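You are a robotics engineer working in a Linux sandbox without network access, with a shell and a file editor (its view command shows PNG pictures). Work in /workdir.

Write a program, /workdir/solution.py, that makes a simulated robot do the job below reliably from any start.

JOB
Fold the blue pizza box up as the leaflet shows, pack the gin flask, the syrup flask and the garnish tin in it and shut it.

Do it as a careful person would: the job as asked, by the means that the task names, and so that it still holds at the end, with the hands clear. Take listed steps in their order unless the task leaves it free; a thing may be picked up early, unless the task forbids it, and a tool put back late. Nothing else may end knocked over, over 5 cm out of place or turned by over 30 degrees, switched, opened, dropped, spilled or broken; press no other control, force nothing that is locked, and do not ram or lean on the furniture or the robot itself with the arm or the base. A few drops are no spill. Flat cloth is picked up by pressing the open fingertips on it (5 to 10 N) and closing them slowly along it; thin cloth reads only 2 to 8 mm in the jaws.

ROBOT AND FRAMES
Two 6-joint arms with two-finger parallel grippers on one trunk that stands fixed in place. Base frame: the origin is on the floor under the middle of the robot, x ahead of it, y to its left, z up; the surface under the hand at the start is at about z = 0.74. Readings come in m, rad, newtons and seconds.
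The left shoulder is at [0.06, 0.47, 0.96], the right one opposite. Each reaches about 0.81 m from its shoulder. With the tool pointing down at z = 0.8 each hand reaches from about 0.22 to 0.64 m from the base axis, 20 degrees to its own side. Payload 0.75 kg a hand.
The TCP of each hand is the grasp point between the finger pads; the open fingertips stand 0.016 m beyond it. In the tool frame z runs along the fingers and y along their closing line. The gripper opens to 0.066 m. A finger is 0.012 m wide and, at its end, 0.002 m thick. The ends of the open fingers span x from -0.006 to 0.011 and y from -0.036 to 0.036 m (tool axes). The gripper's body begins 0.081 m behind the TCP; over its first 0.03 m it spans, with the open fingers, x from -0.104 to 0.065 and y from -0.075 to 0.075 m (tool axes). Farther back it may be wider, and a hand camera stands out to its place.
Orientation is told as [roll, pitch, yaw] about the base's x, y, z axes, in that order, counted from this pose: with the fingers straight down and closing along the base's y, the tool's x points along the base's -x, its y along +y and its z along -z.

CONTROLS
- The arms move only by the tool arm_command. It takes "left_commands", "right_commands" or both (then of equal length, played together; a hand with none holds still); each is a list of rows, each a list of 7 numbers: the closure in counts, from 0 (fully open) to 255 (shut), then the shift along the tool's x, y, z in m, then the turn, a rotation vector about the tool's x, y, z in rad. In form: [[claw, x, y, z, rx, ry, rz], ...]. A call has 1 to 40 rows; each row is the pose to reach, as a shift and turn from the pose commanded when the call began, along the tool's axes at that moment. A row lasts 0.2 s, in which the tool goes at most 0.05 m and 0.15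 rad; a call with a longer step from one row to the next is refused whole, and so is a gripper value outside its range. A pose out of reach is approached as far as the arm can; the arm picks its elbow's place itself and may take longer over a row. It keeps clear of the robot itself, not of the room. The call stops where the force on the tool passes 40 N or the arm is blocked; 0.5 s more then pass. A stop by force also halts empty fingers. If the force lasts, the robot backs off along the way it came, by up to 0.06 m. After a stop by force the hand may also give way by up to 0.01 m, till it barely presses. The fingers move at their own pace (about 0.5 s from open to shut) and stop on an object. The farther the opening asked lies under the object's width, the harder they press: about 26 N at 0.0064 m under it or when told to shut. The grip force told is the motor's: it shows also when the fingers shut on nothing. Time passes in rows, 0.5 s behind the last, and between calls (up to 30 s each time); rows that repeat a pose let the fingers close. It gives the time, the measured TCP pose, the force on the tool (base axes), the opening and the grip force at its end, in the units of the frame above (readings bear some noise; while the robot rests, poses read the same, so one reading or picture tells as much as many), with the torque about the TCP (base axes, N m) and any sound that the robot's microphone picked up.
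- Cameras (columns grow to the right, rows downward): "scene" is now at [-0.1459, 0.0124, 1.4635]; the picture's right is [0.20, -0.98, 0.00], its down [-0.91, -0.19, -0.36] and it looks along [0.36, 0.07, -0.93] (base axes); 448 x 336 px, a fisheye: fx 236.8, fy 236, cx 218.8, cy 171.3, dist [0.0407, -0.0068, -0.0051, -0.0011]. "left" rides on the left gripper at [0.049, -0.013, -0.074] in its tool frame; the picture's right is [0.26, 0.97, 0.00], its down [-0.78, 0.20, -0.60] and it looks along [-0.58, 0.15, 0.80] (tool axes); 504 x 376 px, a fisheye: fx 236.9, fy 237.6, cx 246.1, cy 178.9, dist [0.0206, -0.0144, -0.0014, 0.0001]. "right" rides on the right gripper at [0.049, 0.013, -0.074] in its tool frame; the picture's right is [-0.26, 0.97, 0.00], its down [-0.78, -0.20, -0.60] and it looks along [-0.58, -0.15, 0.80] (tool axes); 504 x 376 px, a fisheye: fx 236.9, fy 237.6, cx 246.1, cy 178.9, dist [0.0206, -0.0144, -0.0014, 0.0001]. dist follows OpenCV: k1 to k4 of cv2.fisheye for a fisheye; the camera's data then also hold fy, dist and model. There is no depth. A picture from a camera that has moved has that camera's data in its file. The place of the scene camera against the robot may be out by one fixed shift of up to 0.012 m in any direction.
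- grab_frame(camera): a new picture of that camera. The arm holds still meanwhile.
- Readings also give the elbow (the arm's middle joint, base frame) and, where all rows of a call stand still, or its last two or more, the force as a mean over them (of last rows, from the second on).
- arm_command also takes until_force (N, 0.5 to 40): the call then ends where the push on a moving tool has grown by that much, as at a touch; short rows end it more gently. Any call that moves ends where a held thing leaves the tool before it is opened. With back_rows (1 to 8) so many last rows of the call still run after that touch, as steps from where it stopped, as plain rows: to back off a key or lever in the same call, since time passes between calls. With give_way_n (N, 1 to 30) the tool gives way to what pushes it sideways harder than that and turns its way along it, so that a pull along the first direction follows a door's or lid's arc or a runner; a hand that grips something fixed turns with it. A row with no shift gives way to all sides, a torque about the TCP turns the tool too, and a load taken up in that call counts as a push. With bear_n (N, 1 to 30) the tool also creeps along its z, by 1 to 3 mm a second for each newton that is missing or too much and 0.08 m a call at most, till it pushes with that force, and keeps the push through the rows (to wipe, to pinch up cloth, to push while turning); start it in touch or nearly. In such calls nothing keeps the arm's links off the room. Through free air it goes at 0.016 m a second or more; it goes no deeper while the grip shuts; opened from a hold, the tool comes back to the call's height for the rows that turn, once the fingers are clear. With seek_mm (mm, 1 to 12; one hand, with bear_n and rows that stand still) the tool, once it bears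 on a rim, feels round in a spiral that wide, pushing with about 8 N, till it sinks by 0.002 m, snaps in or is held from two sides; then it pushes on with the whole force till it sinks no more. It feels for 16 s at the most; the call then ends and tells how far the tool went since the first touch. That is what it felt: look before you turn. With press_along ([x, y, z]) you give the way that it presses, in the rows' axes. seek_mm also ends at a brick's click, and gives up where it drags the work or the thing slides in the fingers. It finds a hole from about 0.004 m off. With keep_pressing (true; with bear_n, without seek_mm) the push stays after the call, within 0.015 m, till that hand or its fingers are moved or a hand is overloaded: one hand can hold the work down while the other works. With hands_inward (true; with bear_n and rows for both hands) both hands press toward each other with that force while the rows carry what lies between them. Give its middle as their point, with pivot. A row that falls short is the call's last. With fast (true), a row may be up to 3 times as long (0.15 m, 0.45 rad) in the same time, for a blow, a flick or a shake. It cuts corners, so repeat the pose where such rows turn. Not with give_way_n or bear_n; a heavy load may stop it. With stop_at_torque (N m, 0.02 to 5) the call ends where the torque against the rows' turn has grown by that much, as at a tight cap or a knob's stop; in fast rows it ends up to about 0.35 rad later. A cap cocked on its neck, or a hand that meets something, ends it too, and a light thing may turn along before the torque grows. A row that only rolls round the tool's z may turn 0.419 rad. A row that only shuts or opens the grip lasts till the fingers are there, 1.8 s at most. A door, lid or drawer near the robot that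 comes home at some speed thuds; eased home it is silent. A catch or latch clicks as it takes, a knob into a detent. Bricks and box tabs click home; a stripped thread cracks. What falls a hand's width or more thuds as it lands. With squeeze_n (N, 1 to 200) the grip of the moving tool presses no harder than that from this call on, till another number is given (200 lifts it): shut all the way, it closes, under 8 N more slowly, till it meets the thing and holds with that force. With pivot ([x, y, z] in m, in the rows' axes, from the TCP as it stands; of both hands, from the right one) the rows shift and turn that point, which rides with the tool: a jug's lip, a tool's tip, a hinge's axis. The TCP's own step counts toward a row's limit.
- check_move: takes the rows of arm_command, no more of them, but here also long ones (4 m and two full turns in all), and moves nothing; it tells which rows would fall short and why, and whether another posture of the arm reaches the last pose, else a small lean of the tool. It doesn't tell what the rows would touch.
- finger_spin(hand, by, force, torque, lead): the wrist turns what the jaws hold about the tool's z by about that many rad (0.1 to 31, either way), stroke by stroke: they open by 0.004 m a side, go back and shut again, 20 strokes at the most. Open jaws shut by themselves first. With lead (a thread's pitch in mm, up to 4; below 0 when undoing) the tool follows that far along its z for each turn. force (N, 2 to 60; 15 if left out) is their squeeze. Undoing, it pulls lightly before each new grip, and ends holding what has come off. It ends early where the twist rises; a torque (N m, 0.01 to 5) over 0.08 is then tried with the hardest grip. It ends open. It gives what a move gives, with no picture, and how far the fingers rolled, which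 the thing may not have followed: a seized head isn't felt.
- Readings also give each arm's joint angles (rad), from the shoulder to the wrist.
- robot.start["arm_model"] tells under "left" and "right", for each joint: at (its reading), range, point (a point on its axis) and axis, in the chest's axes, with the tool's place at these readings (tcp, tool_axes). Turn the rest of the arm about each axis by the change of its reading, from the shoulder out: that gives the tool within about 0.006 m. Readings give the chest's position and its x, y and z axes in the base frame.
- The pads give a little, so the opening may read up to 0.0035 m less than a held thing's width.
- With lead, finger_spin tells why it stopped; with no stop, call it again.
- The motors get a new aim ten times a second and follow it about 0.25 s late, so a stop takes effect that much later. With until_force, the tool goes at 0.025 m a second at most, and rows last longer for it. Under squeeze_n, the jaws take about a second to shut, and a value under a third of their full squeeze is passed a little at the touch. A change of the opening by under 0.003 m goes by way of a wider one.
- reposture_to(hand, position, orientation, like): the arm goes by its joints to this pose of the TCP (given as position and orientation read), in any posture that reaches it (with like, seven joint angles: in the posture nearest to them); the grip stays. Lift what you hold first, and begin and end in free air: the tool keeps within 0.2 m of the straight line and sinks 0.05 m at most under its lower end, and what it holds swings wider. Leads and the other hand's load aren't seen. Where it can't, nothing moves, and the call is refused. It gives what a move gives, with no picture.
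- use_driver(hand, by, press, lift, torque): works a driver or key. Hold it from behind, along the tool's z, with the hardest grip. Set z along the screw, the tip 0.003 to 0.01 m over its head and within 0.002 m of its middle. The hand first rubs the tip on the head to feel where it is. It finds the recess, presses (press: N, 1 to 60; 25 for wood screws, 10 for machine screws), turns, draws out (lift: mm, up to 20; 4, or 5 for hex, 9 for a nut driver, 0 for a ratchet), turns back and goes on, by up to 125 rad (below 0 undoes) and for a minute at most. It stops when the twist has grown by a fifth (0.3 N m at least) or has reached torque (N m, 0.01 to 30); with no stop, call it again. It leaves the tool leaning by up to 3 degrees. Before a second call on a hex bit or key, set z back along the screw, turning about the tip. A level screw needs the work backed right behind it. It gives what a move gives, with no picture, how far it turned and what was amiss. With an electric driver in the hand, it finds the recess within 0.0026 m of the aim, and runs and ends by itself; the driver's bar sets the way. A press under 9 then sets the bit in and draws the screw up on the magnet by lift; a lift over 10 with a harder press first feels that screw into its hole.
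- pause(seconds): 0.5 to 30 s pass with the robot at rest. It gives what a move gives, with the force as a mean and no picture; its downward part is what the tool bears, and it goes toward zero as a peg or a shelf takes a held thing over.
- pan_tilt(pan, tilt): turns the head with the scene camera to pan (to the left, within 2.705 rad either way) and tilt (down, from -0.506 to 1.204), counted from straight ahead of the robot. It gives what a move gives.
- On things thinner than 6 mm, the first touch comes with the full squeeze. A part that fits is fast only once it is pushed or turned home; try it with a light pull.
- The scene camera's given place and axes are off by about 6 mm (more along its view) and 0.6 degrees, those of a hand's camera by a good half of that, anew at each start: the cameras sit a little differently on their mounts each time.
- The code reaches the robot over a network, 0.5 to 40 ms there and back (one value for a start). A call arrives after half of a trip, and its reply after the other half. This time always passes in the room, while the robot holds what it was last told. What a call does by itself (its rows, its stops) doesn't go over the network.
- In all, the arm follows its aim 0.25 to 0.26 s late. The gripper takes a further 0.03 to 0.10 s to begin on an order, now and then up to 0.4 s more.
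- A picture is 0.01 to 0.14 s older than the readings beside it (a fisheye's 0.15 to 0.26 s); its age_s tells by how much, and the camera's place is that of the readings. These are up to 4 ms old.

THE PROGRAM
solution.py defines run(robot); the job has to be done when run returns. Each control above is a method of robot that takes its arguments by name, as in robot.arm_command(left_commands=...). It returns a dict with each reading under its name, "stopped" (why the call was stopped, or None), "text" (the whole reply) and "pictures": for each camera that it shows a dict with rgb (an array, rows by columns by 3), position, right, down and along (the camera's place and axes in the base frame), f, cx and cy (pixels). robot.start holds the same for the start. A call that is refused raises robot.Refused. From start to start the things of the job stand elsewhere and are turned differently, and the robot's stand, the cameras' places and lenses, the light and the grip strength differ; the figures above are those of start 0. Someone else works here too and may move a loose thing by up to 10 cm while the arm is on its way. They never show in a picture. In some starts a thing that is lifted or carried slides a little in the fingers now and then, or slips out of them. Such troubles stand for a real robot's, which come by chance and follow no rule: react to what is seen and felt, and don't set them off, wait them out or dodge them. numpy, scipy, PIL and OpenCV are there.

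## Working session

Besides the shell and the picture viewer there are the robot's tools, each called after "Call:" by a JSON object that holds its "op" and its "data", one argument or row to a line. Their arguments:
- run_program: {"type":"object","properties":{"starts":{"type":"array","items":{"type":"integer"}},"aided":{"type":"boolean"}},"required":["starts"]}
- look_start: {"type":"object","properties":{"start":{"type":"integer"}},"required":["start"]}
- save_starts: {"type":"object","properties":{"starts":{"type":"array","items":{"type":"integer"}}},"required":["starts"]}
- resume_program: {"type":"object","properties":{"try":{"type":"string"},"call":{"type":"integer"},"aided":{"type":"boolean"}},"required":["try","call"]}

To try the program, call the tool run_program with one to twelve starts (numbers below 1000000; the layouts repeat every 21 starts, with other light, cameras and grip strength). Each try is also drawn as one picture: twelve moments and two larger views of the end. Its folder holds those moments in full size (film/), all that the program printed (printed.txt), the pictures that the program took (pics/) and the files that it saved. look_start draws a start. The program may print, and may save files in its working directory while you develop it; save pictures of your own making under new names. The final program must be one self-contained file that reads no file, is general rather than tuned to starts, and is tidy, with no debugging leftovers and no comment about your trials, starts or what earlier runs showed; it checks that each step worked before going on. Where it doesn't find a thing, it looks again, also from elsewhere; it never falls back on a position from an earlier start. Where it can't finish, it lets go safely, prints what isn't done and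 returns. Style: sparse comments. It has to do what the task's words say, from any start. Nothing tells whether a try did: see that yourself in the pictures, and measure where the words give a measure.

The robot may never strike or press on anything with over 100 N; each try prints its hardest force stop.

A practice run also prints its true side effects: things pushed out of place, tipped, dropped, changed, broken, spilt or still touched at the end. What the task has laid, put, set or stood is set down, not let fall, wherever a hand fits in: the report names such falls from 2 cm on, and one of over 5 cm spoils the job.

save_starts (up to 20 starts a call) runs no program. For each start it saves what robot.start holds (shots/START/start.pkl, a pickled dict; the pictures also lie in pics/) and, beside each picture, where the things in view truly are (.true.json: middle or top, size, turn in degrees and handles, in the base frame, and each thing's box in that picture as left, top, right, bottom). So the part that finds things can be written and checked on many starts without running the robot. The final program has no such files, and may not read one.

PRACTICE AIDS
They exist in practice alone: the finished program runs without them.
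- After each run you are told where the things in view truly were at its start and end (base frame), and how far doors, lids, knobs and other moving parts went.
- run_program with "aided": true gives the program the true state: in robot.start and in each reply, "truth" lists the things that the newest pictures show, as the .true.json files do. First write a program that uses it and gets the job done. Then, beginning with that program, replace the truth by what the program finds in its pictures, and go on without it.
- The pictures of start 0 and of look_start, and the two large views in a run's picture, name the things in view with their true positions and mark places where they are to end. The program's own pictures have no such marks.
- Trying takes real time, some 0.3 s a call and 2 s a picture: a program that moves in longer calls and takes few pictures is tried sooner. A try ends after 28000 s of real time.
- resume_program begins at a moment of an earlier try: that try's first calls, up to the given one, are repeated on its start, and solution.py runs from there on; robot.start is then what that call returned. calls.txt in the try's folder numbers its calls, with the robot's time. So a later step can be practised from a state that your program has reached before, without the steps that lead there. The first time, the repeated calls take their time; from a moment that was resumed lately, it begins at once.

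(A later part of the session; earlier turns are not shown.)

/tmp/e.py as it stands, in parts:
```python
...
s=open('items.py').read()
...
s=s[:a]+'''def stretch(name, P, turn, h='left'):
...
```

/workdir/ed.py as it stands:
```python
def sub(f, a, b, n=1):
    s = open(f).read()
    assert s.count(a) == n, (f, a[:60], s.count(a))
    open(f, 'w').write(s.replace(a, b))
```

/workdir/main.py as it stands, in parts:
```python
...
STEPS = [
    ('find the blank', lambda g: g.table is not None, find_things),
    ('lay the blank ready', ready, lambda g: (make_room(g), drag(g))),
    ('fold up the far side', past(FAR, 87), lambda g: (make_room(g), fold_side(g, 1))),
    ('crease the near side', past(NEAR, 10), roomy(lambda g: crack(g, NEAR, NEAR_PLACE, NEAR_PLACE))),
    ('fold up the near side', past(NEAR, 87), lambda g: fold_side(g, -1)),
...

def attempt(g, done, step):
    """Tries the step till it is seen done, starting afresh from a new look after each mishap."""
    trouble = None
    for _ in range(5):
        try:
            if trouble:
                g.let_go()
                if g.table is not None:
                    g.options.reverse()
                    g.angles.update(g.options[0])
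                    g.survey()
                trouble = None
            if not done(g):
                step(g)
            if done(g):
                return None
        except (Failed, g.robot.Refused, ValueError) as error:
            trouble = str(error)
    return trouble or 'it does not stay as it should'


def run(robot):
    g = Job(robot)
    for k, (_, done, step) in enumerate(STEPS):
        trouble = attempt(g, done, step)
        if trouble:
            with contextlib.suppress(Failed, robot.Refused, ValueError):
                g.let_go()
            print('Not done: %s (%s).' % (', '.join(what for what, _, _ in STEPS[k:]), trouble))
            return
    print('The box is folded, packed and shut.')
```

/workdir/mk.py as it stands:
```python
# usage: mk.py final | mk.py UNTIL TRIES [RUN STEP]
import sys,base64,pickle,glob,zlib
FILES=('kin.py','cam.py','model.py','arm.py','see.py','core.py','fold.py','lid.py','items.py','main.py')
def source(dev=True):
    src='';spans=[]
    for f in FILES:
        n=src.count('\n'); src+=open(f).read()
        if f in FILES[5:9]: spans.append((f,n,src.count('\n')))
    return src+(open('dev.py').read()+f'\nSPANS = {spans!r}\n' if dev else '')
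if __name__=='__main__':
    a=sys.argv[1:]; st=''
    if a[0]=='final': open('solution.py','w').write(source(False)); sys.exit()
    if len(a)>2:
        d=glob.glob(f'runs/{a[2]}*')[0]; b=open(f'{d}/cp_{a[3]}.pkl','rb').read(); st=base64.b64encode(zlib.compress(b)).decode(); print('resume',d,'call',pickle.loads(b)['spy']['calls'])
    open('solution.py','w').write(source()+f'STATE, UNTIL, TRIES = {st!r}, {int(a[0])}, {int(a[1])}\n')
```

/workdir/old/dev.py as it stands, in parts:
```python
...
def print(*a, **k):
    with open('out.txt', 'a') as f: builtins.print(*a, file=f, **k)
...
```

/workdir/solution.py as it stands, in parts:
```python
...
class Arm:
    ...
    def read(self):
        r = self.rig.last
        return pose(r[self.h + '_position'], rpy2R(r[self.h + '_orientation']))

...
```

```bash
cd /workdir && cat items.py && cat ends.py
```

```text
WIDTH = {'garnish tin': 0.048, 'gin flask': 0.04, 'syrup flask': 0.04}


def grasps(name):
    """Ways to take the item, in its own frame, each with what it costs."""
    tin = 'tin' in name
    turns = [(t, 0) for t in range(0, 360, 15)] if tin else itertools.product((0, 180), (0, -12, 12, -24, 24))
    for (turn, skew), pitch, roll in itertools.product(turns, range(-40, 51, 10), (0, -12, 12)):
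        low = 8 + 3 * abs(sin(pitch)) + 30 * abs(sin(roll))
        G = hand([0, 0 if tin else -11, 17], aim(turn + skew, roll, pitch)) @ up((17 - low) / cos(pitch) / 1000)
        yield (pitch / 20) ** 2 + (roll / 5) ** 2 + (skew / 6) ** 2, G, not skew and not roll


def plan_carry(g, name, goals, arms, exact):
    """The cheapest hand, grasp, opening and goal; goals are costs with poses."""
    H, best = cv2.dilate(g.heights(name), np.ones((3, 3))), (math.inf, None)

    def cost(a, T, opening):
        total = effort(a.h, T)
        if total == math.inf or effort(a.h, T @ up(-0.08)) == math.inf:
            return math.inf
        graze = max(0, -min(clearance(H, T @ up(-d), opening) for d in (0, 0.02, 0.04, 0.08)))
        return total + 3 * (graze > 0) + (graze / 0.002) ** 2 if graze < 0.0055 else math.inf

    picks = [(c + more + cost(a, g.items[name] @ G, opening), a, G, opening) for c, G, square in grasps(name) if square or not exact
             for a in arms for more, opening in [(0, OPEN), (3, WIDTH[name] + 0.013)][:1 + ('flask' in name)]]
    for c, a, G, opening in sorted(picks, key=lambda p: p[0])[:120]:
        for more, goal in goals:
            if c + more < best[0]:
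                best = min(best, (c + more + cost(a, goal @ G, WIDTH[name] + 0.006), (a, G, opening, goal)), key=lambda b: b[0])
    return best[1]


def spot(g, a, name, in_box=False):
    """Finds the item again from the hand above it; tells whether it lay as was thought."""
    cam, was = a.camera(), g.items[name]
    found = find_items(cam, g.table, near(was[:3, 3], 0.14))
    if name not in found:
        raise Failed('the %s is not where it was' % name)
    g.items[name] = fit_tin(cam, pose(found[name][:3, 3], was[:3, :3])) if 'tin' in name else fit_flask(cam, g.table, found[name])
    box = in_box and g.match(cam, [g.B], 0.005, HAND_ERROR, a.read()[:3, 3], 0.65)
    if box:
        T = box.place @ np.linalg.inv(box.B) @ g.items[name]
        g.items[name] = planar(*T[:2, 3], D(heading(T)))
    d, turn = apart(was, g.items[name])
    return d < 0.02 and turn < D(15)


def carry(g, name, goals, arms, into_box=False):
    """Takes the item to the best goal that a hand can serve; tells whether there was one."""
    for _ in range(3):
        way = plan_carry(g, name, goals, arms, into_box)
        if way is None:
            return False
        a, G, opening, goal = way
        g.park(*{g.left, g.right} - {a})
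        a.finger(0)
        a.go(g.items[name] @ G @ up(-0.08), OPEN)
        if spot(g, a, name):
            break
    T, B = g.items[name] @ G, g.B
    if opening < OPEN:
        a.jaws(opening)
    a.settle(T @ up(-0.035))
    a.move(T, step=0.006)
    a.pinch(WIDTH[name] - 0.007, WIDTH[name] + 0.012)
    was = g.items.pop(name)
    try:
        a.rise(0.04)
        a.go(goal @ G @ up(-0.075 if into_box else -0.04), clear=0.07 if into_box else 0.04)
        if into_box and holds(a, name):
            goal = g.look(a, loaded=True) @ np.linalg.inv(B) @ goal
    except Failed:
        set_down(a, was @ G, name)
        raise
    set_down(a, goal @ G, name)
    g.items[name] = pose([*goal[:2, 3], TABLE], goal[:3, :3])
    spot(g, a, name, into_box)
    return True


def holds(a, name):
    return a.squeeze() > 10 and a.opening() > WIDTH[name] - 0.012


def set_down(a, T, name):
    if holds(a, name) and apart(a.want, T)[0] > 0.1:
        a.go(T @ up(-0.06), clear=0.07)
    if holds(a, name):
        a.settle(T @ up(-0.035), 0.0025)
    if not holds(a, name):
        raise Failed('the %s slipped from the fingers' % name)
    a.move(T, step=0.005, push=(0, 0, -4))
    a.jaws(WIDTH[name] + 0.006, 3)
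    a.move(T @ up(-0.045), T @ up(-0.085), opening=[None, OPEN], step=0.012)


def workspace(g):
    """Where the box and the finger that lifts its front will pass."""
    if g.angles['front'] > 80:
        return paint([P for B in (g.B, station(LID_PLACE)) for P in box_shapes(B, g.angles)], 0.012)
    folded = {FAR: 90, NEAR: 90}
    shapes = box_shapes(station(FRONT_PLACE), folded) + [footprint([(-35, 0), (5, 0), (5, 232), (-35, 232)], station(FRONT_PLACE))]
    if g.angles[NEAR] < 80:
        shapes += box_shapes(station(NEAR_PLACE), {FAR: 90})
    for k in np.linspace(0, 1, 9) if g.angles[FAR] < 80 else [0]:
        shapes += box_shapes(blend(g.B, station(FLAT), k), g.angles)
    return paint(shapes, 0.01)


def stretch(name, P, turn, h):
    """How far places lie beyond the hand's reach, which is longest along a flask's axis."""
    v = P - shoulder(h)[:2]
    reach = np.linalg.norm(v, axis=-1)
    return reach - 0.56 - 0.125 * (1 if 'tin' in name else np.abs(v @ [-sin(turn), cos(turn)]) / reach)


def packable(g, name, T, a):
    """Whether the hand could take the item from T straight into the box, once that stands open at its place."""
    then = copy.copy(g)
    then.B, then.items, then.options = station(LID_PLACE), {name: T}, [{}]
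    then.angles = {**dict.fromkeys(PANELS, 90), **dict.fromkeys(WINGS_IN, 56), 'base': 0, 'back': 37, 'lid': 0}
    return plan_carry(then, name, berths(then, name), [a], True) is not None


def free_places(g, name, taken, a, to_pack=True):
    """Poses on the table, clear of what is taken and of the other items, that the hand reaches or can pack from."""
    others = paint([footprint(ITEMS[k], T) for k, T in g.items.items() if k != name], 0.025)
    blocked = np.float32(taken | others | (cv2.erode(np.uint8(g.table), np.ones((7, 7))) == 0))
    reach = np.linalg.norm(GRID - shoulder(a.h)[:2], axis=2)
    cost = np.linalg.norm(GRID - g.items[name][:2, 3], axis=2) * 8 + (np.maximum(reach - 0.5, 0) / 0.06) ** 2
    good = functools.cache(lambda at, turn: not to_pack or packable(g, name, planar(*GRID[at], D(turn)), a))
    out, (x, y) = [], cells(planar(0.4, 0, 0)[:3, 3])
    for turn in range(0, 360, 30):
        shape = paint([footprint(ITEMS[name], planar(0.4, 0, D(turn)))])[y - 18:y + 19, x - 18:x + 19]
        fits = cv2.filter2D(blocked, -1, np.float32(shape)) < 0.5
        fits &= (GRID > [0.27, -0.15]).all(2) & (stretch(name, GRID, turn, a.h) < 0)
        rest = np.where(fits, cost, math.inf)
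        for _ in range(6):
            at = np.unravel_index(rest.argmin(), rest.shape)
            if rest[at] < math.inf and good(at, turn * ('flask' in name)):
                out.append((rest[at], planar(*GRID[at], D(turn))))
            rest[near(GRID[at], 0.03)] = math.inf
    return sorted(out, key=lambda goal: goal[0])


def in_the_way(g, name):
    return (paint([footprint(ITEMS[name], g.items[name])]) & workspace(g)).sum() > 12


def make_room(g):
    """Sets aside what lies in the box's way and, where there is room, brings all within the left hand's reach."""
    arms = g.left, g.right
    for name, T in sorted(g.items.items(), reverse=True):
        if in_the_way(g, name) or stretch(name, T[:2, 3], heading(T), 'left') > 0.025:
            goals = free_places(g, name, workspace(g), g.left)
            if goals and not carry(g, name, goals, arms):
                carry(g, name, free_places(g, name, paint(box_shapes(g.B, g.angles), 0.015), g.left, False), arms)
                carry(g, name, goals, arms)
        for a, to_pack in (g.right, True), (g.left, False), (g.right, False):
            if in_the_way(g, name):
                carry(g, name, free_places(g, name, workspace(g), a, to_pack), arms)
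    g.park()


def berths(g, name):
    if 'tin' in name:
        return [(0, g.B @ pose([0, -0.053, CARD], Rz(D(turn)))) for turn in range(0, 360, 15)]
    others = [apply(np.linalg.inv(g.B), T[:3, 3])[0] for k, T in g.items.items() if 'flask' in k and k != name and inside(g, k)]
    return [(cost + (x < 0), g.B @ pose([x, y, CARD], Rz(D(turn))))
            for x in (0.032, -0.032) if all(x * other < 0 for other in others) for cost, y, turn in ((0, 0.018, 180), (1.5, 0.023, 0))]


def inside(g, name):
    if name not in g.items:
        return False
    x, y, _ = footprint(ITEMS[name], np.linalg.inv(g.B) @ g.items[name]).T
    return np.abs(x).max() < 0.08 and -0.088 < y.min() and y.max() < 0.074


def packed(g, name):
    return name in g.laid and inside(g, name)


def pack(g, name):
    """Packs the item; where that cannot be, lays it handier or packs another that frees room."""
    release(g)
    g.park(g.right)
    if name not in g.items:
        g.survey()
    if name not in g.items:
        raise Failed('the %s is not to be seen' % name)
    arms, box = (g.left, g.right), paint(box_shapes(g.B, g.angles), 0.012)
    for item in sorted(g.items.keys() - g.laid | {name}, key=lambda k: (k != name, k)):
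        if any(carry(g, item, berths(g, item), [a], True) for a in arms) or inside(g, item):
            g.laid.add(item)
            return
        if any(carry(g, item, free_places(g, item, box, a), arms) for a in arms):
            return
    raise Failed('the %s is out of reach' % name)
import sys,glob,cv2,numpy as np
rows=[]
for d in sorted(glob.glob('runs/%s*'%sys.argv[1])):
    L=sorted(glob.glob(d+'/pics/*_left.png'),key=lambda p:int(p.split('/')[-1].split('_')[0]))
    ims=[cv2.resize(cv2.imread(p),(380,284)) for p in (L[-6],L[-1])]
    cv2.putText(ims[0],d[5:],(5,20),0,0.6,(0,255,255),2); rows.append(np.hstack(ims))
while len(rows)%2: rows.append(0*rows[0])
cv2.imwrite('v/a.png',np.vstack([np.hstack(rows[i:i+2]) for i in range(0,len(rows),2)]))
```

```bash
cd /workdir && python3 - <<'E'
from ed import sub
sub('main.py','def attempt(g, done, step):','def attempt(g, what, done, step):')
sub('main.py',"""            trouble = str(error)
""","""            trouble = str(error)
            print('Could not %s this time: %s.' % (what, trouble))
""")
sub('main.py',"""    for k, (_, done, step) in enumerate(STEPS):
        trouble = attempt(g, done, step)
""","""    for k, step in enumerate(STEPS):
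        trouble = attempt(g, *step)
""")
E
grep -n "attempt" *.py | grep -v '^solution' ; python3 mk.py final && diff good/final_088.py solution.py; python3 -c "import ast;ast.parse(open('solution.py').read())"; grep -n "open(\|truth\|pickle\|imwrite" solution.py
```

```text
dev.py:96:            trouble = attempt(g, done, counted)
e069.py:49:    for attempt in range(4):
e069.py:51:        a.go(H(0, 2, 6, 30), opening=0.06, clear=0.03 if attempt else 0.1)
main.py:38:def attempt(g, what, done, step):
main.py:63:        trouble = attempt(g, *step)
1861c1861
< def attempt(g, done, step):
---
> def attempt(g, what, done, step):
1878a1879
>             print('Could not %s this time: %s.' % (what, trouble))
1884,1885c1885,1886
<     for k, (_, done, step) in enumerate(STEPS):
<         trouble = attempt(g, done, step)
---
>     for k, step in enumerate(STEPS):
>         trouble = attempt(g, *step)
```

```bash
cd /workdir && sed -i 's/attempt(g, done, counted)/attempt(g, what, done, counted)/' dev.py && sed -n 85,100p dev.py && cp solution.py good/final_089.py
```

```text
    else: spy.note(robot.start, 'start', {})
    try:
        for k, (what, done, step) in list(enumerate(STEPS))[first:]:
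            st = {n: v for n, v in vars(g).items() if n not in ('robot', 'last', 'left', 'right')}
            st.update({h: {n: v for n, v in vars(getattr(g, h)).items() if n != 'rig'} for h in SIDE}, step=k, spy=spy.st)
            pickle.dump(st, open('cp_%d.pkl' % k, 'wb')); say('-- %d %s: call %d t %.0f' % (k, what, spy.st['calls'], g.last['t']))
            if k == UNTIL: break
            def counted(g, n=[0]):
                n[0] += 1
                if n[0] > TRIES: raise KeyboardInterrupt
                step(g)
            trouble = attempt(g, what, done, counted)
            if trouble: say('GAVE UP', what, trouble); break
        else: say('-- DONE t %.0f' % g.last['t'])
    except KeyboardInterrupt: say('GAVE UP', what, 'tries')
    except Exception: say('CRASH', traceback.format_exc())
```

Call:
{"op": "run_program", "data": {
  "starts": [1009,1010,1011,1012,1014,1015,1017,1020,1021,1023,1024,1025]
}}

```text
start 1009: the program ran to its end; ended at 1035 s after 536 calls; force stops 0; side effects: none; picture: runs/089_start1009/film.png
truly, at the start (base frame, m): blue pizza box middle [0.417, -0.133, 0.741], turned -163.0 degrees; gin flask middle [0.307, 0.113, 0.751], turned 31.0 degrees; blue pizza box inside top [0.418, -0.134, 0.743], turned -163.0 degrees; syrup flask middle [0.411, 0.203, 0.751], turned -164.0 degrees; garnish tin middle [0.555, 0.18, 0.752], turned 32.0 degrees; blue pizza box right side middle [0.305, -0.168, 0.741], turned to 0.0 degrees (shut 90.0, open 0.0); blue pizza box back wall middle [0.454, -0.249, 0.741], turned to -0.0 degrees (shut 90.0, open 0.0); blue pizza box right back ear middle [0.342, -0.284, 0.741], turned to 0.0 degrees (shut 90.0, open 0.0); blue pizza box front wall middle [0.381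, -0.016, 0.741], turned to -0.0 degrees (shut 90.0, open 0.0); blue pizza box inner wall middle [0.363, 0.039, 0.741], turned to 0.0 degrees (shut 90.0, open 0.0); blue pizza box left side middle [0.529, -0.098, 0.741], turned to 0.0 degrees (shut 90.0, open 0.0); blue pizza box right front ear middle [0.269, -0.051, 0.741], turned to -0.0 degrees (shut 90.0, open 0.0); blue pizza box wall top middle [0.372, 0.012, 0.741], turned to -0.0 degrees (shut 90.0, open 0.0); blue pizza box left back ear middle [0.565, -0.214, 0.741], turned to 0.0 degrees (shut 90.0, open 0.0); blue pizza box left front ear middle [0.492, 0.019, 0.741], turned to -0.0 degrees (shut 90.0, open 0.0); blue pizza box lid middle [0.489, -0.361, 0.741], turned to 0.0 degrees (shut 90.0, open 0.0)
truly, at the end (base frame, m): blue pizza box middle [0.361, -0.036, 0.741], turned 180.0 degrees; blue pizza box inside top [0.361, -0.038, 0.743], turned 180.0 degrees; blue pizza box wall top middle [0.361, 0.058, 0.793], turned to 81.3 degrees (shut 90.0, open 0.0); blue pizza box front wall middle [0.361, 0.061, 0.767], turned to 89.5 degrees (shut 90.0, open 0.0); blue pizza box inner wall middle [0.361, 0.054, 0.768], turned to 97.8 degrees (shut 90.0, open 0.0); blue pizza box back wall middle [0.36, -0.132, 0.767], turned to 90.5 degrees (shut 90.0, open 0.0)
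truly, parts that move: blue pizza box right side turns from 90 (shut) to 0 (open) degrees: 0 at the start, 0 to 158.6 on the way, 90.8 at the end; blue pizza box back wall turns from 90 (shut) to 0 (open) degrees: -0 at the start, -2.5 to 90.5 on the way, 90.5 at the end; blue pizza box right back ear turns from 90 (shut) to 0 (open) degrees: 0 at the start, -70.3 to 154.2 on the way, 91.7 at the end; blue pizza box front wall turns from 90 (shut) to 0 (open) degrees: -0 at the start, -3.8 to 90.5 on the way, 89.5 at the end; blue pizza box inner wall turns from 90 (shut) to 0 (open) degrees: 0 at the start, 0 to 109.8 on the way, 97.8 at the end; blue pizza box left side turns from 90 (shut) to 0 (open) degrees: 0 at the start, 0 to 160.1 on the way, 90.8 at the end; blue pizza box right front ear turns from 90 (shut) to 0 (open) degrees: -0 at the start, -70.3 to 144.9 on the way, 89.6 at the end; blue pizza box wall top turns from 90 (shut) to 0 (open) degrees: -0 at the start, -0.3 to 98.3 on the way, 81.3 at the end
The box is folded, packed and shut.

start 1010: the program ran to its end; ended at 894 s after 470 calls; force stops 1, the hardest at 40 N; side effects: none; picture: runs/089_start1010/film.png
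truly, at the start (base frame, m): blue pizza box middle [0.329, -0.241, 0.741], turned 172.0 degrees; gin flask middle [0.393, 0.144, 0.751], turned 102.0 degrees; blue pizza box inside top [0.328, -0.243, 0.743], turned 172.0 degrees; syrup flask middle [0.372, 0.036, 0.751], turned 99.0 degrees; garnish tin middle [0.528, 0.018, 0.752], turned -57.0 degrees; blue pizza box left back ear middle [0.427, -0.378, 0.741], turned to 0.0 degrees (shut 90.0, open 0.0); blue pizza box back wall middle [0.311, -0.362, 0.741], turned to -0.0 degrees (shut 90.0, open 0.0); blue pizza box inner wall middle [0.354, -0.063, 0.741], turned to 0.0 degrees (shut 90.0, open 0.0); blue pizza box left side middle [0.445, -0.257, 0.741], turned to 0.0 degrees (shut 90.0, open 0.0); blue pizza box wall top middle [0.35, -0.091, 0.741], turned to -0.0 degrees (shut 90.0, open 0.0); blue pizza box left lid wing middle [0.4, -0.496, 0.741], turned to 0.0 degrees (shut 90.0, open 0.0); blue pizza box front wall middle [0.346, -0.12, 0.741], turned to -0.0 degrees (shut 90.0, open 0.0); blue pizza box lid middle [0.295, -0.478, 0.741], turned to 0.0 degrees (shut 90.0, open 0.0); blue pizza box right front ear middle [0.23, -0.103, 0.741], turned to -0.0 degrees (shut 90.0, open 0.0); blue pizza box right back ear middle [0.196, -0.345, 0.741], turned to 0.0 degrees (shut 90.0, open 0.0); blue pizza box left front ear middle [0.462, -0.136, 0.741], turned to -0.0 degrees (shut 90.0, open 0.0)
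truly, at the end (base frame, m): blue pizza box middle [0.359, -0.036, 0.741], turned 180.0 degrees; gin flask middle [0.39, -0.02, 0.754], turned -174.0 degrees; blue pizza box inside top [0.359, -0.038, 0.743], turned 180.0 degrees; syrup flask middle [0.227, 0.157, 0.751], turned -5.0 degrees; garnish tin middle [0.358, -0.092, 0.755], turned -53.0 degrees; blue pizza box lid flap middle [0.358, -0.317, 0.886], turned to 93.3 degrees (shut 90.0, open 0.0); blue pizza box right lid wing middle [0.26, -0.246, 0.835], turned to 56.2 degrees (shut 90.0, open 0.0); blue pizza box lid middle [0.359, -0.252, 0.82], turned to -1.9 degrees (shut 90.0, open 0.0); blue pizza box left lid wing middle [0.456, -0.246, 0.836], turned to 58.6 degrees (shut 90.0, open 0.0); blue pizza box wall top middle [0.359, 0.057, 0.793], turned to 84.0 degrees (shut 90.0, open 0.0); riser tube middle [0.49, 0.48, 0.831], turned -90.0 degrees; siphon spout middle [0.492, 0.38, 0.778], turned -90.0 degrees; blue pizza box front wall middle [0.359, 0.061, 0.767], turned to 89.5 degrees (shut 90.0, open 0.0); blue pizza box inner wall middle [0.359, 0.054, 0.768], turned to 95.2 degrees (shut 90.0, open 0.0); soda charger middle [0.49, 0.43, 0.778], turned -90.0 degrees; blue pizza box right back ear middle [0.296, -0.128, 0.767], turned to 91.9 degrees (shut 90.0, open 0.0)
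truly, parts that move: blue pizza box left back ear turns from 90 (shut) to 0 (open) degrees: 0 at the start, -77.3 to 155.3 on the way, 92.3 at the end; blue pizza box back wall turns from 90 (shut) to 0 (open) degrees: -0 at the start, -2.6 to 90.6 on the way, 34.4 at the end; blue pizza box inner wall turns from 90 (shut) to 0 (open) degrees: 0 at the start, 0 to 103.1 on the way, 95.2 at the end; blue pizza box left side turns from 90 (shut) to 0 (open) degrees: 0 at the start, 0 to 160.8 on the way, 90.2 at the end; blue pizza box wall top turns from 90 (shut) to 0 (open) degrees: -0 at the start, -0.2 to 98.5 on the way, 84 at the end; blue pizza box left lid wing turns from 90 (shut) to 0 (open) degrees: 0 at the start, 0 to 100.3 on the way, 58.6 at the end; blue pizza box front wall turns from 90 (shut) to 0 (open) degrees: -0 at the start, -4 to 90.6 on the way, 89.5 at the end; blue pizza box lid turns from 90 (shut) to 0 (open) degrees: 0 at the start, -2.7 to 11.7 on the way, -1.9 at the end
Could not pack the syrup flask this time: the syrup flask is out of reach.
Could not pack the syrup flask this time: the syrup flask is out of reach.
Could not pack the syrup flask this time: the syrup flask is out of reach.
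Could not pack the syrup flask this time: the syrup flask is out of reach.
Not done: pack the syrup flask, pack the garnish tin, tuck the wings in, shut the lid (the syrup flask is out of reach).

start 1011: the program ran to its end; ended at 963 s after 491 calls; force stops 0; side effects: none; picture: runs/089_start1011/film.png
truly, at the start (base frame, m): blue pizza box middle [0.352, -0.12, 0.741], turned 174.0 degrees; gin flask middle [0.299, 0.174, 0.751], turned 25.0 degrees; blue pizza box inside top [0.352, -0.122, 0.743], turned 174.0 degrees; syrup flask middle [0.47, 0.218, 0.751], turned -167.0 degrees; garnish tin middle [0.309, 0.311, 0.752], turned 52.0 degrees; siphon spout middle [0.442, 0.53, 0.778], turned -90.0 degrees; blue pizza box inner wall middle [0.371, 0.059, 0.741], turned to 0.0 degrees (shut 90.0, open 0.0); blue pizza box right side middle [0.236, -0.108, 0.741], turned to 0.0 degrees (shut 90.0, open 0.0); blue pizza box right front ear middle [0.248, 0.014, 0.741], turned to -0.0 degrees (shut 90.0, open 0.0); blue pizza box front wall middle [0.365, 0.002, 0.741], turned to -0.0 degrees (shut 90.0, open 0.0); blue pizza box wall top middle [0.368, 0.03, 0.741], turned to -0.0 degrees (shut 90.0, open 0.0); charger holder middle [0.57, 0.505, 0.777], turned -90.0 degrees; soda charger middle [0.44, 0.58, 0.778], turned -90.0 degrees; riser tube middle [0.44, 0.63, 0.831], turned -90.0 degrees; blue pizza box right back ear middle [0.223, -0.229, 0.741], turned to 0.0 degrees (shut 90.0, open 0.0); drying block middle [0.44, 0.58, 0.76], turned -90.0 degrees
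truly, at the end (base frame, m): blue pizza box middle [0.365, -0.037, 0.741], turned -178.0 degrees; blue pizza box inside top [0.365, -0.039, 0.743], turned -178.0 degrees; blue pizza box wall top middle [0.362, 0.057, 0.793], turned to 82.1 degrees (shut 90.0, open 0.0); blue pizza box front wall middle [0.362, 0.06, 0.767], turned to 89.5 degrees (shut 90.0, open 0.0); blue pizza box inner wall middle [0.362, 0.053, 0.768], turned to 97.0 degrees (shut 90.0, open 0.0); siphon spout middle [0.442, 0.53, 0.778], turned -90.0 degrees; blue pizza box back wall middle [0.368, -0.133, 0.767], turned to 90.5 degrees (shut 90.0, open 0.0)
truly, parts that move: blue pizza box inner wall turns from 90 (shut) to 0 (open) degrees: 0 at the start, 0 to 110.2 on the way, 97 at the end; blue pizza box right side turns from 90 (shut) to 0 (open) degrees: 0 at the start, 0 to 153.3 on the way, 90.3 at the end; blue pizza box right front ear turns from 90 (shut) to 0 (open) degrees: -0 at the start, -53.4 to 144.9 on the way, 89.6 at the end; blue pizza box front wall turns from 90 (shut) to 0 (open) degrees: -0 at the start, -3.3 to 90.5 on the way, 89.5 at the end; blue pizza box wall top turns from 90 (shut) to 0 (open) degrees: -0 at the start, -0.1 to 98 on the way, 82.1 at the end; blue pizza box right back ear turns from 90 (shut) to 0 (open) degrees: 0 at the start, -53.3 to 155.5 on the way, 92.4 at the end; blue pizza box back wall turns from 90 (shut) to 0 (open) degrees: -0 at the start, -2.7 to 90.6 on the way, 90.5 at the end; blue pizza box left side turns from 90 (shut) to 0 (open) degrees: 0 at the start, 0 to 159.8 on the way, 90.2 at the end
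The box is folded, packed and shut.

start 1012: the program ran to its end; ended at 1070 s after 558 calls; force stops 0; side effects: none; picture: runs/089_start1012/film.png
truly, at the start (base frame, m): blue pizza box middle [0.473, -0.176, 0.741], turned -161.0 degrees; gin flask middle [0.303, 0.151, 0.751], turned -132.0 degrees; blue pizza box inside top [0.474, -0.177, 0.743], turned -161.0 degrees; syrup flask middle [0.417, 0.061, 0.751], turned -45.0 degrees; garnish tin middle [0.536, 0.184, 0.752], turned 85.0 degrees; blue pizza box right side middle [0.363, -0.214, 0.741], turned to 0.0 degrees (shut 90.0, open 0.0); blue pizza box right front ear middle [0.323, -0.098, 0.741], turned to -0.0 degrees (shut 90.0, open 0.0); blue pizza box right back ear middle [0.403, -0.329, 0.741], turned to 0.0 degrees (shut 90.0, open 0.0); blue pizza box front wall middle [0.433, -0.06, 0.741], turned to -0.0 degrees (shut 90.0, open 0.0); blue pizza box back wall middle [0.513, -0.291, 0.741], turned to -0.0 degrees (shut 90.0, open 0.0); blue pizza box wall top middle [0.424, -0.033, 0.741], turned to -0.0 degrees (shut 90.0, open 0.0); blue pizza box inner wall middle [0.414, -0.006, 0.741], turned to 0.0 degrees (shut 90.0, open 0.0); blue pizza box left side middle [0.584, -0.137, 0.741], turned to 0.0 degrees (shut 90.0, open 0.0); blue pizza box right lid wing middle [0.452, -0.44, 0.741], turned to 0.0 degrees (shut 90.0, open 0.0); blue pizza box left front ear middle [0.544, -0.021, 0.741], turned to -0.0 degrees (shut 90.0, open 0.0); blue pizza box left back ear middle [0.624, -0.252, 0.741], turned to 0.0 degrees (shut 90.0, open 0.0)
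truly, at the end (base frame, m): blue pizza box middle [0.367, -0.033, 0.741], turned -180.0 degrees; blue pizza box inside top [0.367, -0.034, 0.743], turned -180.0 degrees; blue pizza box wall top middle [0.366, 0.061, 0.793], turned to 81.1 degrees (shut 90.0, open 0.0); blue pizza box front wall middle [0.366, 0.064, 0.767], turned to 89.5 degrees (shut 90.0, open 0.0); blue pizza box inner wall middle [0.366, 0.057, 0.768], turned to 98.0 degrees (shut 90.0, open 0.0); siphon spout middle [0.492, 0.43, 0.778], turned -90.0 degrees; riser tube middle [0.49, 0.53, 0.831], turned -90.0 degrees; blue pizza box back wall middle [0.367, -0.129, 0.767], turned to 90.5 degrees (shut 90.0, open 0.0); soda charger middle [0.49, 0.48, 0.778], turned -90.0 degrees
truly, parts that move: blue pizza box right side turns from 90 (shut) to 0 (open) degrees: 0 at the start, 0 to 154.4 on the way, 89.7 at the end; blue pizza box right front ear turns from 90 (shut) to 0 (open) degrees: -0 at the start, -56.7 to 142.9 on the way, 89.6 at the end; blue pizza box right back ear turns from 90 (shut) to 0 (open) degrees: 0 at the start, -56.6 to 155.8 on the way, 92.7 at the end; blue pizza box front wall turns from 90 (shut) to 0 (open) degrees: -0 at the start, -3.7 to 90.5 on the way, 89.5 at the end; blue pizza box back wall turns from 90 (shut) to 0 (open) degrees: -0 at the start, -2.8 to 90.6 on the way, 90.5 at the end; blue pizza box wall top turns from 90 (shut) to 0 (open) degrees: -0 at the start, -0.2 to 98.3 on the way, 81.1 at the end; blue pizza box inner wall turns from 90 (shut) to 0 (open) degrees: 0 at the start, 0 to 109.7 on the way, 98 at the end; blue pizza box left side turns from 90 (shut) to 0 (open) degrees: 0 at the start, 0 to 159.9 on the way, 89.9 at the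 end
The box is folded, packed and shut.

start 1014: the program ran to its end; ended at 1080 s after 567 calls; force stops 0; side effects: none; picture: runs/089_start1014/film.png
truly, at the start (base frame, m): blue pizza box middle [0.345, -0.154, 0.741], turned -151.0 degrees; gin flask middle [0.403, 0.104, 0.751], turned 162.0 degrees; blue pizza box inside top [0.346, -0.155, 0.743], turned -151.0 degrees; syrup flask middle [0.566, -0.017, 0.751], turned -108.0 degrees; garnish tin middle [0.49, 0.144, 0.752], turned -61.0 degrees; blue pizza box back wall middle [0.405, -0.26, 0.741], turned to -0.0 degrees (shut 90.0, open 0.0); blue pizza box left side middle [0.447, -0.096, 0.741], turned to 0.0 degrees (shut 90.0, open 0.0); blue pizza box left back ear middle [0.507, -0.202, 0.741], turned to 0.0 degrees (shut 90.0, open 0.0); blue pizza box right side middle [0.243, -0.211, 0.741], turned to 0.0 degrees (shut 90.0, open 0.0); blue pizza box right back ear middle [0.303, -0.317, 0.741], turned to 0.0 degrees (shut 90.0, open 0.0); blue pizza box front wall middle [0.285, -0.047, 0.741], turned to -0.0 degrees (shut 90.0, open 0.0); blue pizza box left front ear middle [0.387, 0.011, 0.741], turned to -0.0 degrees (shut 90.0, open 0.0); blue pizza box wall top middle [0.271, -0.022, 0.741], turned to -0.0 degrees (shut 90.0, open 0.0); blue pizza box lid middle [0.463, -0.362, 0.741], turned to 0.0 degrees (shut 90.0, open 0.0); blue pizza box right front ear middle [0.183, -0.104, 0.741], turned to -0.0 degrees (shut 90.0, open 0.0); blue pizza box inner wall middle [0.257, 0.003, 0.741], turned to 0.0 degrees (shut 90.0, open 0.0)
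truly, at the end (base frame, m): blue pizza box middle [0.359, -0.04, 0.741], turned -178.0 degrees; blue pizza box inside top [0.359, -0.042, 0.743], turned -178.0 degrees; blue pizza box wall top middle [0.357, 0.053, 0.793], turned to 81.9 degrees (shut 90.0, open 0.0); riser tube middle [0.49, 0.48, 0.831], turned -90.0 degrees; siphon spout middle [0.492, 0.38, 0.778], turned -90.0 degrees; blue pizza box front wall middle [0.357, 0.056, 0.767], turned to 89.5 degrees (shut 90.0, open 0.0); blue pizza box inner wall middle [0.357, 0.049, 0.768], turned to 97.3 degrees (shut 90.0, open 0.0); soda charger middle [0.49, 0.43, 0.778], turned -90.0 degrees; drying block middle [0.49, 0.43, 0.76], turned -90.0 degrees; blue pizza box back wall middle [0.362, -0.137, 0.767], turned to 90.5 degrees (shut 90.0, open 0.0)
truly, parts that move: blue pizza box back wall turns from 90 (shut) to 0 (open) degrees: -0 at the start, -2.7 to 90.6 on the way, 90.5 at the end; blue pizza box left side turns from 90 (shut) to 0 (open) degrees: 0 at the start, 0 to 159.6 on the way, 89.9 at the end; blue pizza box left back ear turns from 90 (shut) to 0 (open) degrees: 0 at the start, -74.3 to 155.2 on the way, 92.3 at the end; blue pizza box right side turns from 90 (shut) to 0 (open) degrees: 0 at the start, 0 to 155.9 on the way, 89.5 at the end; blue pizza box right back ear turns from 90 (shut) to 0 (open) degrees: 0 at the start, -61.7 to 155.3 on the way, 92.4 at the end; blue pizza box front wall turns from 90 (shut) to 0 (open) degrees: -0 at the start, -2.8 to 90.5 on the way, 89.5 at the end; blue pizza box left front ear turns from 90 (shut) to 0 (open) degrees: -0 at the start, -74.3 to 145.4 on the way, 89.6 at the end; blue pizza box wall top turns from 90 (shut) to 0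 (open) degrees: -0 at the start, -0.3 to 98.5 on the way, 81.9 at the end
The box is folded, packed and shut.

start 1015: the program ran to its end; ended at 990 s after 513 calls; force stops 0; side effects: none; picture: runs/089_start1015/film.png
truly, at the start (base frame, m): blue pizza box middle [0.445, -0.097, 0.741], turned -167.0 degrees; gin flask middle [0.304, 0.135, 0.751], turned 140.0 degrees; blue pizza box inside top [0.445, -0.099, 0.743], turned -167.0 degrees; syrup flask middle [0.336, 0.238, 0.751], turned 76.0 degrees; garnish tin middle [0.448, 0.203, 0.752], turned 19.0 degrees; blue pizza box right side middle [0.331, -0.124, 0.741], turned to 0.0 degrees (shut 90.0, open 0.0); blue pizza box right front ear middle [0.303, -0.005, 0.741], turned to -0.0 degrees (shut 90.0, open 0.0); blue pizza box front wall middle [0.417, 0.022, 0.741], turned to -0.0 degrees (shut 90.0, open 0.0); blue pizza box wall top middle [0.411, 0.05, 0.741], turned to -0.0 degrees (shut 90.0, open 0.0); blue pizza box inner wall middle [0.404, 0.077, 0.741], turned to 0.0 degrees (shut 90.0, open 0.0); blue pizza box right back ear middle [0.359, -0.243, 0.741], turned to 0.0 degrees (shut 90.0, open 0.0); blue pizza box back wall middle [0.473, -0.217, 0.741], turned to -0.0 degrees (shut 90.0, open 0.0); blue pizza box left side middle [0.559, -0.071, 0.741], turned to 0.0 degrees (shut 90.0, open 0.0); blue pizza box left front ear middle [0.531, 0.048, 0.741], turned to -0.0 degrees (shut 90.0, open 0.0); blue pizza box left back ear middle [0.587, -0.19, 0.741], turned to 0.0 degrees (shut 90.0, open 0.0); blue pizza box right lid wing middle [0.396, -0.358, 0.741], turned to 0.0 degrees (shut 90.0, open 0.0)
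truly, at the end (base frame, m): blue pizza box middle [0.36, -0.03, 0.741], turned -180.0 degrees; gin flask middle [0.4, -0.003, 0.754], turned -180.0 degrees; blue pizza box inside top [0.36, -0.032, 0.743], turned -180.0 degrees; syrup flask middle [0.336, 0.238, 0.751], turned 76.0 degrees; garnish tin middle [0.448, 0.203, 0.752], turned 19.0 degrees; blue pizza box lid flap middle [0.362, -0.306, 0.891], turned to 95.7 degrees (shut 90.0, open 0.0); blue pizza box right lid wing middle [0.263, -0.238, 0.839], turned to 53.5 degrees (shut 90.0, open 0.0); blue pizza box lid middle [0.362, -0.244, 0.823], turned to -1.7 degrees (shut 90.0, open 0.0); blue pizza box left lid wing middle [0.46, -0.237, 0.839], turned to 55.5 degrees (shut 90.0, open 0.0); blue pizza box wall top middle [0.36, 0.063, 0.793], turned to 81.1 degrees (shut 90.0, open 0.0); blue pizza box front wall middle [0.36, 0.066, 0.767], turned to 89.5 degrees (shut 90.0, open 0.0); blue pizza box inner wall middle [0.36, 0.059, 0.768], turned to 98.0 degrees (shut 90.0, open 0.0); blue pizza box right back ear middle [0.298, -0.123, 0.767], turned to 92.6 degrees (shut 90.0, open 0.0); blue pizza box back wall middle [0.361, -0.148, 0.757], turned to 36.1 degrees (shut 90.0, open 0.0); siphon spout middle [0.492, 0.48, 0.778], turned -90.0 degrees
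truly, parts that move: blue pizza box right side turns from 90 (shut) to 0 (open) degrees: 0 at the start, 0 to 156.7 on the way, 89.9 at the end; blue pizza box right front ear turns from 90 (shut) to 0 (open) degrees: -0 at the start, -64.7 to 143 on the way, 89.6 at the end; blue pizza box front wall turns from 90 (shut) to 0 (open) degrees: -0 at the start, -3.2 to 90.5 on the way, 89.5 at the end; blue pizza box wall top turns from 90 (shut) to 0 (open) degrees: -0 at the start, -0.4 to 98.5 on the way, 81.1 at the end; blue pizza box inner wall turns from 90 (shut) to 0 (open) degrees: 0 at the start, 0 to 109.9 on the way, 98 at the end; blue pizza box right back ear turns from 90 (shut) to 0 (open) degrees: 0 at the start, -64.6 to 155.6 on the way, 92.6 at the end; blue pizza box back wall turns from 90 (shut) to 0 (open) degrees: -0 at the start, -2.7 to 90.6 on the way, 36.1 at the end; blue pizza box left side turns from 90 (shut) to 0 (open) degrees: 0 at the start, 0 to 159.9 on the way, 90 at the end
Could not pack the gin flask this time: the gin flask is not where it was.
Could not pack the gin flask this time: the gin flask is not where it was.
Could not pack the gin flask this time: the gin flask is not where it was.
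Could not pack the gin flask this time: the gin flask is not where it was.
Could not pack the gin flask this time: the gin flask is not where it was.
Not done: pack the gin flask, pack the syrup flask, pack the garnish tin, tuck the wings in, shut the lid (the gin flask is not where it was).

start 1017: the program ran to its end; ended at 1028 s after 543 calls; force stops 0; side effects: none; picture: runs/089_start1017/film.png
truly, at the start (base frame, m): blue pizza box middle [0.389, -0.175, 0.741], turned 158.0 degrees; gin flask middle [0.474, 0.203, 0.751], turned -139.0 degrees; blue pizza box inside top [0.388, -0.177, 0.743], turned 158.0 degrees; syrup flask middle [0.467, 0.075, 0.751], turned 1.0 degrees; garnish tin middle [0.337, 0.147, 0.752], turned 164.0 degrees; blue pizza box right side middle [0.28, -0.131, 0.741], turned to 0.0 degrees (shut 90.0, open 0.0); blue pizza box right front ear middle [0.327, -0.018, 0.741], turned to -0.0 degrees (shut 90.0, open 0.0); blue pizza box right back ear middle [0.235, -0.244, 0.741], turned to 0.0 degrees (shut 90.0, open 0.0); blue pizza box front wall middle [0.435, -0.062, 0.741], turned to -0.0 degrees (shut 90.0, open 0.0); blue pizza box inner wall middle [0.457, -0.009, 0.741], turned to 0.0 degrees (shut 90.0, open 0.0); blue pizza box wall top middle [0.446, -0.035, 0.741], turned to -0.0 degrees (shut 90.0, open 0.0); blue pizza box back wall middle [0.343, -0.289, 0.741], turned to -0.0 degrees (shut 90.0, open 0.0); blue pizza box left side middle [0.498, -0.219, 0.741], turned to 0.0 degrees (shut 90.0, open 0.0); blue pizza box right lid wing middle [0.198, -0.36, 0.741], turned to 0.0 degrees (shut 90.0, open 0.0); blue pizza box left front ear middle [0.544, -0.106, 0.741], turned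 to -0.0 degrees (shut 90.0, open 0.0); blue pizza box left back ear middle [0.452, -0.332, 0.741], turned to 0.0 degrees (shut 90.0, open 0.0)
truly, at the end (base frame, m): blue pizza box middle [0.359, -0.04, 0.741], turned -176.0 degrees; blue pizza box inside top [0.359, -0.042, 0.743], turned -176.0 degrees; blue pizza box wall top middle [0.352, 0.053, 0.793], turned to 81.5 degrees (shut 90.0, open 0.0); blue pizza box front wall middle [0.351, 0.057, 0.767], turned to 89.5 degrees (shut 90.0, open 0.0); blue pizza box inner wall middle [0.352, 0.05, 0.768], turned to 97.6 degrees (shut 90.0, open 0.0); siphon spout middle [0.492, 0.43, 0.778], turned -90.0 degrees; blue pizza box back wall middle [0.366, -0.136, 0.767], turned to 90.5 degrees (shut 90.0, open 0.0); soda charger middle [0.49, 0.48, 0.778], turned -90.0 degrees
truly, parts that move: blue pizza box right side turns from 90 (shut) to 0 (open) degrees: 0 at the start, 0 to 155.2 on the way, 89.9 at the end; blue pizza box right front ear turns from 90 (shut) to 0 (open) degrees: -0 at the start, -59.6 to 145.7 on the way, 89.6 at the end; blue pizza box right back ear turns from 90 (shut) to 0 (open) degrees: 0 at the start, -59.5 to 155.4 on the way, 92.4 at the end; blue pizza box front wall turns from 90 (shut) to 0 (open) degrees: -0 at the start, -4.5 to 90.5 on the way, 89.5 at the end; blue pizza box inner wall turns from 90 (shut) to 0 (open) degrees: 0 at the start, 0 to 109.3 on the way, 97.6 at the end; blue pizza box wall top turns from 90 (shut) to 0 (open) degrees: -0 at the start, -0.1 to 98.7 on the way, 81.5 at the end; blue pizza box back wall turns from 90 (shut) to 0 (open) degrees: -0 at the start, -2.7 to 90.6 on the way, 90.5 at the end; blue pizza box left side turns from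 90 (shut) to 0 (open) degrees: 0 at the start, 0 to 159.6 on the way, 89.9 at the end
Could not pack the syrup flask this time: the left hand missed its hold.
The box is folded, packed and shut.

start 1020: the program ran to its end; ended at 1032 s after 541 calls; force stops 0; side effects: none; picture: runs/089_start1020/film.png
truly, at the start (base frame, m): blue pizza box middle [0.321, -0.162, 0.741], turned 170.0 degrees; gin flask middle [0.354, 0.23, 0.751], turned 14.0 degrees; blue pizza box inside top [0.32, -0.164, 0.743], turned 170.0 degrees; syrup flask middle [0.596, 0.126, 0.751], turned 80.0 degrees; garnish tin middle [0.452, 0.112, 0.752], turned 22.0 degrees; blue pizza box inner wall middle [0.352, 0.015, 0.741], turned to 0.0 degrees (shut 90.0, open 0.0); blue pizza box wall top middle [0.347, -0.013, 0.741], turned to -0.0 degrees (shut 90.0, open 0.0); blue pizza box front wall middle [0.342, -0.041, 0.741], turned to -0.0 degrees (shut 90.0, open 0.0); blue pizza box right side middle [0.205, -0.142, 0.741], turned to -0.0 degrees (shut 90.0, open 0.0); blue pizza box left side middle [0.436, -0.182, 0.741], turned to 0.0 degrees (shut 90.0, open 0.0); blue pizza box right front ear middle [0.227, -0.021, 0.741], turned to -0.0 degrees (shut 90.0, open 0.0); blue pizza box back wall middle [0.299, -0.282, 0.741], turned to -0.0 degrees (shut 90.0, open 0.0); blue pizza box left front ear middle [0.457, -0.062, 0.741], turned to -0.0 degrees (shut 90.0, open 0.0); blue pizza box right back ear middle [0.184, -0.262, 0.741], turned to 0.0 degrees (shut 90.0, open 0.0); blue pizza box left back ear middle [0.415, -0.302, 0.741], turned to 0.0 degrees (shut 90.0, open 0.0); blue pizza box lid middle [0.279, -0.398, 0.741], turned to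 0.0 degrees (shut 90.0, open 0.0)
truly, at the end (base frame, m): blue pizza box middle [0.367, -0.016, 0.741], turned -179.0 degrees; blue pizza box inside top [0.367, -0.018, 0.743], turned -179.0 degrees; blue pizza box wall top middle [0.365, 0.077, 0.793], turned to 80.7 degrees (shut 90.0, open 0.0); blue pizza box front wall middle [0.365, 0.081, 0.767], turned to 89.5 degrees (shut 90.0, open 0.0); blue pizza box inner wall middle [0.365, 0.074, 0.768], turned to 98.4 degrees (shut 90.0, open 0.0); siphon spout middle [0.492, 0.48, 0.778], turned -90.0 degrees; blue pizza box lid middle [0.367, -0.021, 0.789], turned to 91.6 degrees (shut 90.0, open 0.0)
truly, parts that move: blue pizza box inner wall turns from 90 (shut) to 0 (open) degrees: 0 at the start, 0 to 110.2 on the way, 98.4 at the end; blue pizza box wall top turns from 90 (shut) to 0 (open) degrees: -0 at the start, -0.1 to 97.9 on the way, 80.7 at the end; blue pizza box front wall turns from 90 (shut) to 0 (open) degrees: -0 at the start, -8.4 to 90.5 on the way, 89.5 at the end; blue pizza box right side turns from 90 (shut) to 0 (open) degrees: -0 at the start, -0 to 158.2 on the way, 89.8 at the end; blue pizza box left side turns from 90 (shut) to 0 (open) degrees: 0 at the start, 0 to 160.1 on the way, 89.6 at the end; blue pizza box right front ear turns from 90 (shut) to 0 (open) degrees: -0 at the start, -69.3 to 143 on the way, 89.6 at the end; blue pizza box back wall turns from 90 (shut) to 0 (open) degrees: -0 at the start, -2.7 to 90.6 on the way, 90.5 at the end; blue pizza box left front ear turns from 90 (shut) to 0 (open) degrees: -0 at the start, -75.4 to 141.3 on the way, 89.6 at the end
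The box is folded, packed and shut.

start 1021: the program ran to its end; ended at 1026 s after 540 calls; force stops 2, the hardest at 40 N; side effects: none; picture: runs/089_start1021/film.png
truly, at the start (base frame, m): blue pizza box middle [0.391, -0.181, 0.741], turned 166.0 degrees; gin flask middle [0.504, 0.051, 0.751], turned 31.0 degrees; blue pizza box inside top [0.39, -0.183, 0.743], turned 166.0 degrees; syrup flask middle [0.32, 0.194, 0.751], turned -33.0 degrees; garnish tin middle [0.415, 0.15, 0.752], turned -163.0 degrees; blue pizza box right side middle [0.277, -0.153, 0.741], turned to 0.0 degrees (shut 90.0, open 0.0); blue pizza box back wall middle [0.361, -0.3, 0.741], turned to -0.0 degrees (shut 90.0, open 0.0); blue pizza box left side middle [0.504, -0.21, 0.741], turned to 0.0 degrees (shut 90.0, open 0.0); blue pizza box front wall middle [0.42, -0.063, 0.741], turned to -0.0 degrees (shut 90.0, open 0.0); blue pizza box right back ear middle [0.248, -0.271, 0.741], turned to 0.0 degrees (shut 90.0, open 0.0); blue pizza box wall top middle [0.427, -0.035, 0.741], turned to -0.0 degrees (shut 90.0, open 0.0); blue pizza box left back ear middle [0.475, -0.328, 0.741], turned to 0.0 degrees (shut 90.0, open 0.0); blue pizza box right front ear middle [0.307, -0.034, 0.741], turned to -0.0 degrees (shut 90.0, open 0.0); blue pizza box inner wall middle [0.434, -0.007, 0.741], turned to 0.0 degrees (shut 90.0, open 0.0); blue pizza box left front ear middle [0.534, -0.091, 0.741], turned to -0.0 degrees (shut 90.0, open 0.0); blue pizza box lid middle [0.333, -0.413, 0.741], turned to 0.0 degrees (shut 90.0, open 0.0)
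truly, at the end (base frame, m): blue pizza box middle [0.356, -0.038, 0.741], turned 177.0 degrees; blue pizza box inside top [0.356, -0.039, 0.743], turned 177.0 degrees; blue pizza box wall top middle [0.361, 0.056, 0.793], turned to 82.5 degrees (shut 90.0, open 0.0); blue pizza box front wall middle [0.361, 0.059, 0.767], turned to 89.5 degrees (shut 90.0, open 0.0); blue pizza box inner wall middle [0.361, 0.052, 0.768], turned to 96.6 degrees (shut 90.0, open 0.0); siphon spout middle [0.492, 0.43, 0.778], turned -90.0 degrees; soda charger middle [0.49, 0.48, 0.778], turned -90.0 degrees; blue pizza box back wall middle [0.351, -0.134, 0.767], turned to 90.5 degrees (shut 90.0, open 0.0)
truly, parts that move: blue pizza box right side turns from 90 (shut) to 0 (open) degrees: 0 at the start, 0 to 158 on the way, 90.8 at the end; blue pizza box back wall turns from 90 (shut) to 0 (open) degrees: -0 at the start, -2.6 to 90.6 on the way, 90.5 at the end; blue pizza box left side turns from 90 (shut) to 0 (open) degrees: 0 at the start, 0 to 159.1 on the way, 89.6 at the end; blue pizza box front wall turns from 90 (shut) to 0 (open) degrees: -0 at the start, -4.8 to 90.5 on the way, 89.5 at the end; blue pizza box right back ear turns from 90 (shut) to 0 (open) degrees: 0 at the start, -68.6 to 154.2 on the way, 91.7 at the end; blue pizza box wall top turns from 90 (shut) to 0 (open) degrees: -0 at the start, -0.1 to 98.8 on the way, 82.5 at the end; blue pizza box left back ear turns from 90 (shut) to 0 (open) degrees: 0 at the start, -72.1 to 155.8 on the way, 92.5 at the end; blue pizza box right front ear turns from 90 (shut) to 0 (open) degrees: -0 at the start, -68.7 to 144.1 on the way, 89.6 at the end
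The box is folded, packed and shut.

start 1023: the program ran to its end; ended at 996 s after 536 calls; force stops 1, the hardest at 40 N; side effects: none; picture: runs/089_start1023/film.png
truly, at the start (base frame, m): blue pizza box middle [0.363, -0.332, 0.741], turned 174.0 degrees; gin flask middle [0.411, 0.114, 0.751], turned 103.0 degrees; blue pizza box inside top [0.363, -0.334, 0.743], turned 174.0 degrees; syrup flask middle [0.588, -0.061, 0.751], turned -165.0 degrees; garnish tin middle [0.412, -0.07, 0.752], turned -99.0 degrees; blue pizza box left side middle [0.48, -0.345, 0.741], turned to 0.0 degrees (shut 90.0, open 0.0); blue pizza box left back ear middle [0.467, -0.466, 0.741], turned to 0.0 degrees (shut 90.0, open 0.0); blue pizza box back wall middle [0.351, -0.454, 0.741], turned to -0.0 degrees (shut 90.0, open 0.0); blue pizza box left front ear middle [0.492, -0.223, 0.741], turned to -0.0 degrees (shut 90.0, open 0.0); blue pizza box front wall middle [0.376, -0.211, 0.741], turned to -0.0 degrees (shut 90.0, open 0.0); leaflet middle [0.681, -0.395, 0.873], turned -89.0 degrees; blue pizza box wall top middle [0.379, -0.182, 0.741], turned to -0.0 degrees (shut 90.0, open 0.0); blue pizza box right side middle [0.247, -0.32, 0.741], turned to 0.0 degrees (shut 90.0, open 0.0); blue pizza box inner wall middle [0.382, -0.154, 0.741], turned to 0.0 degrees (shut 90.0, open 0.0); blue pizza box right back ear middle [0.234, -0.441, 0.741], turned to 0.0 degrees (shut 90.0, open 0.0); blue pizza box right front ear middle [0.26, -0.198, 0.741], turned to -0.0 degrees (shut 90.0, open 0.0)
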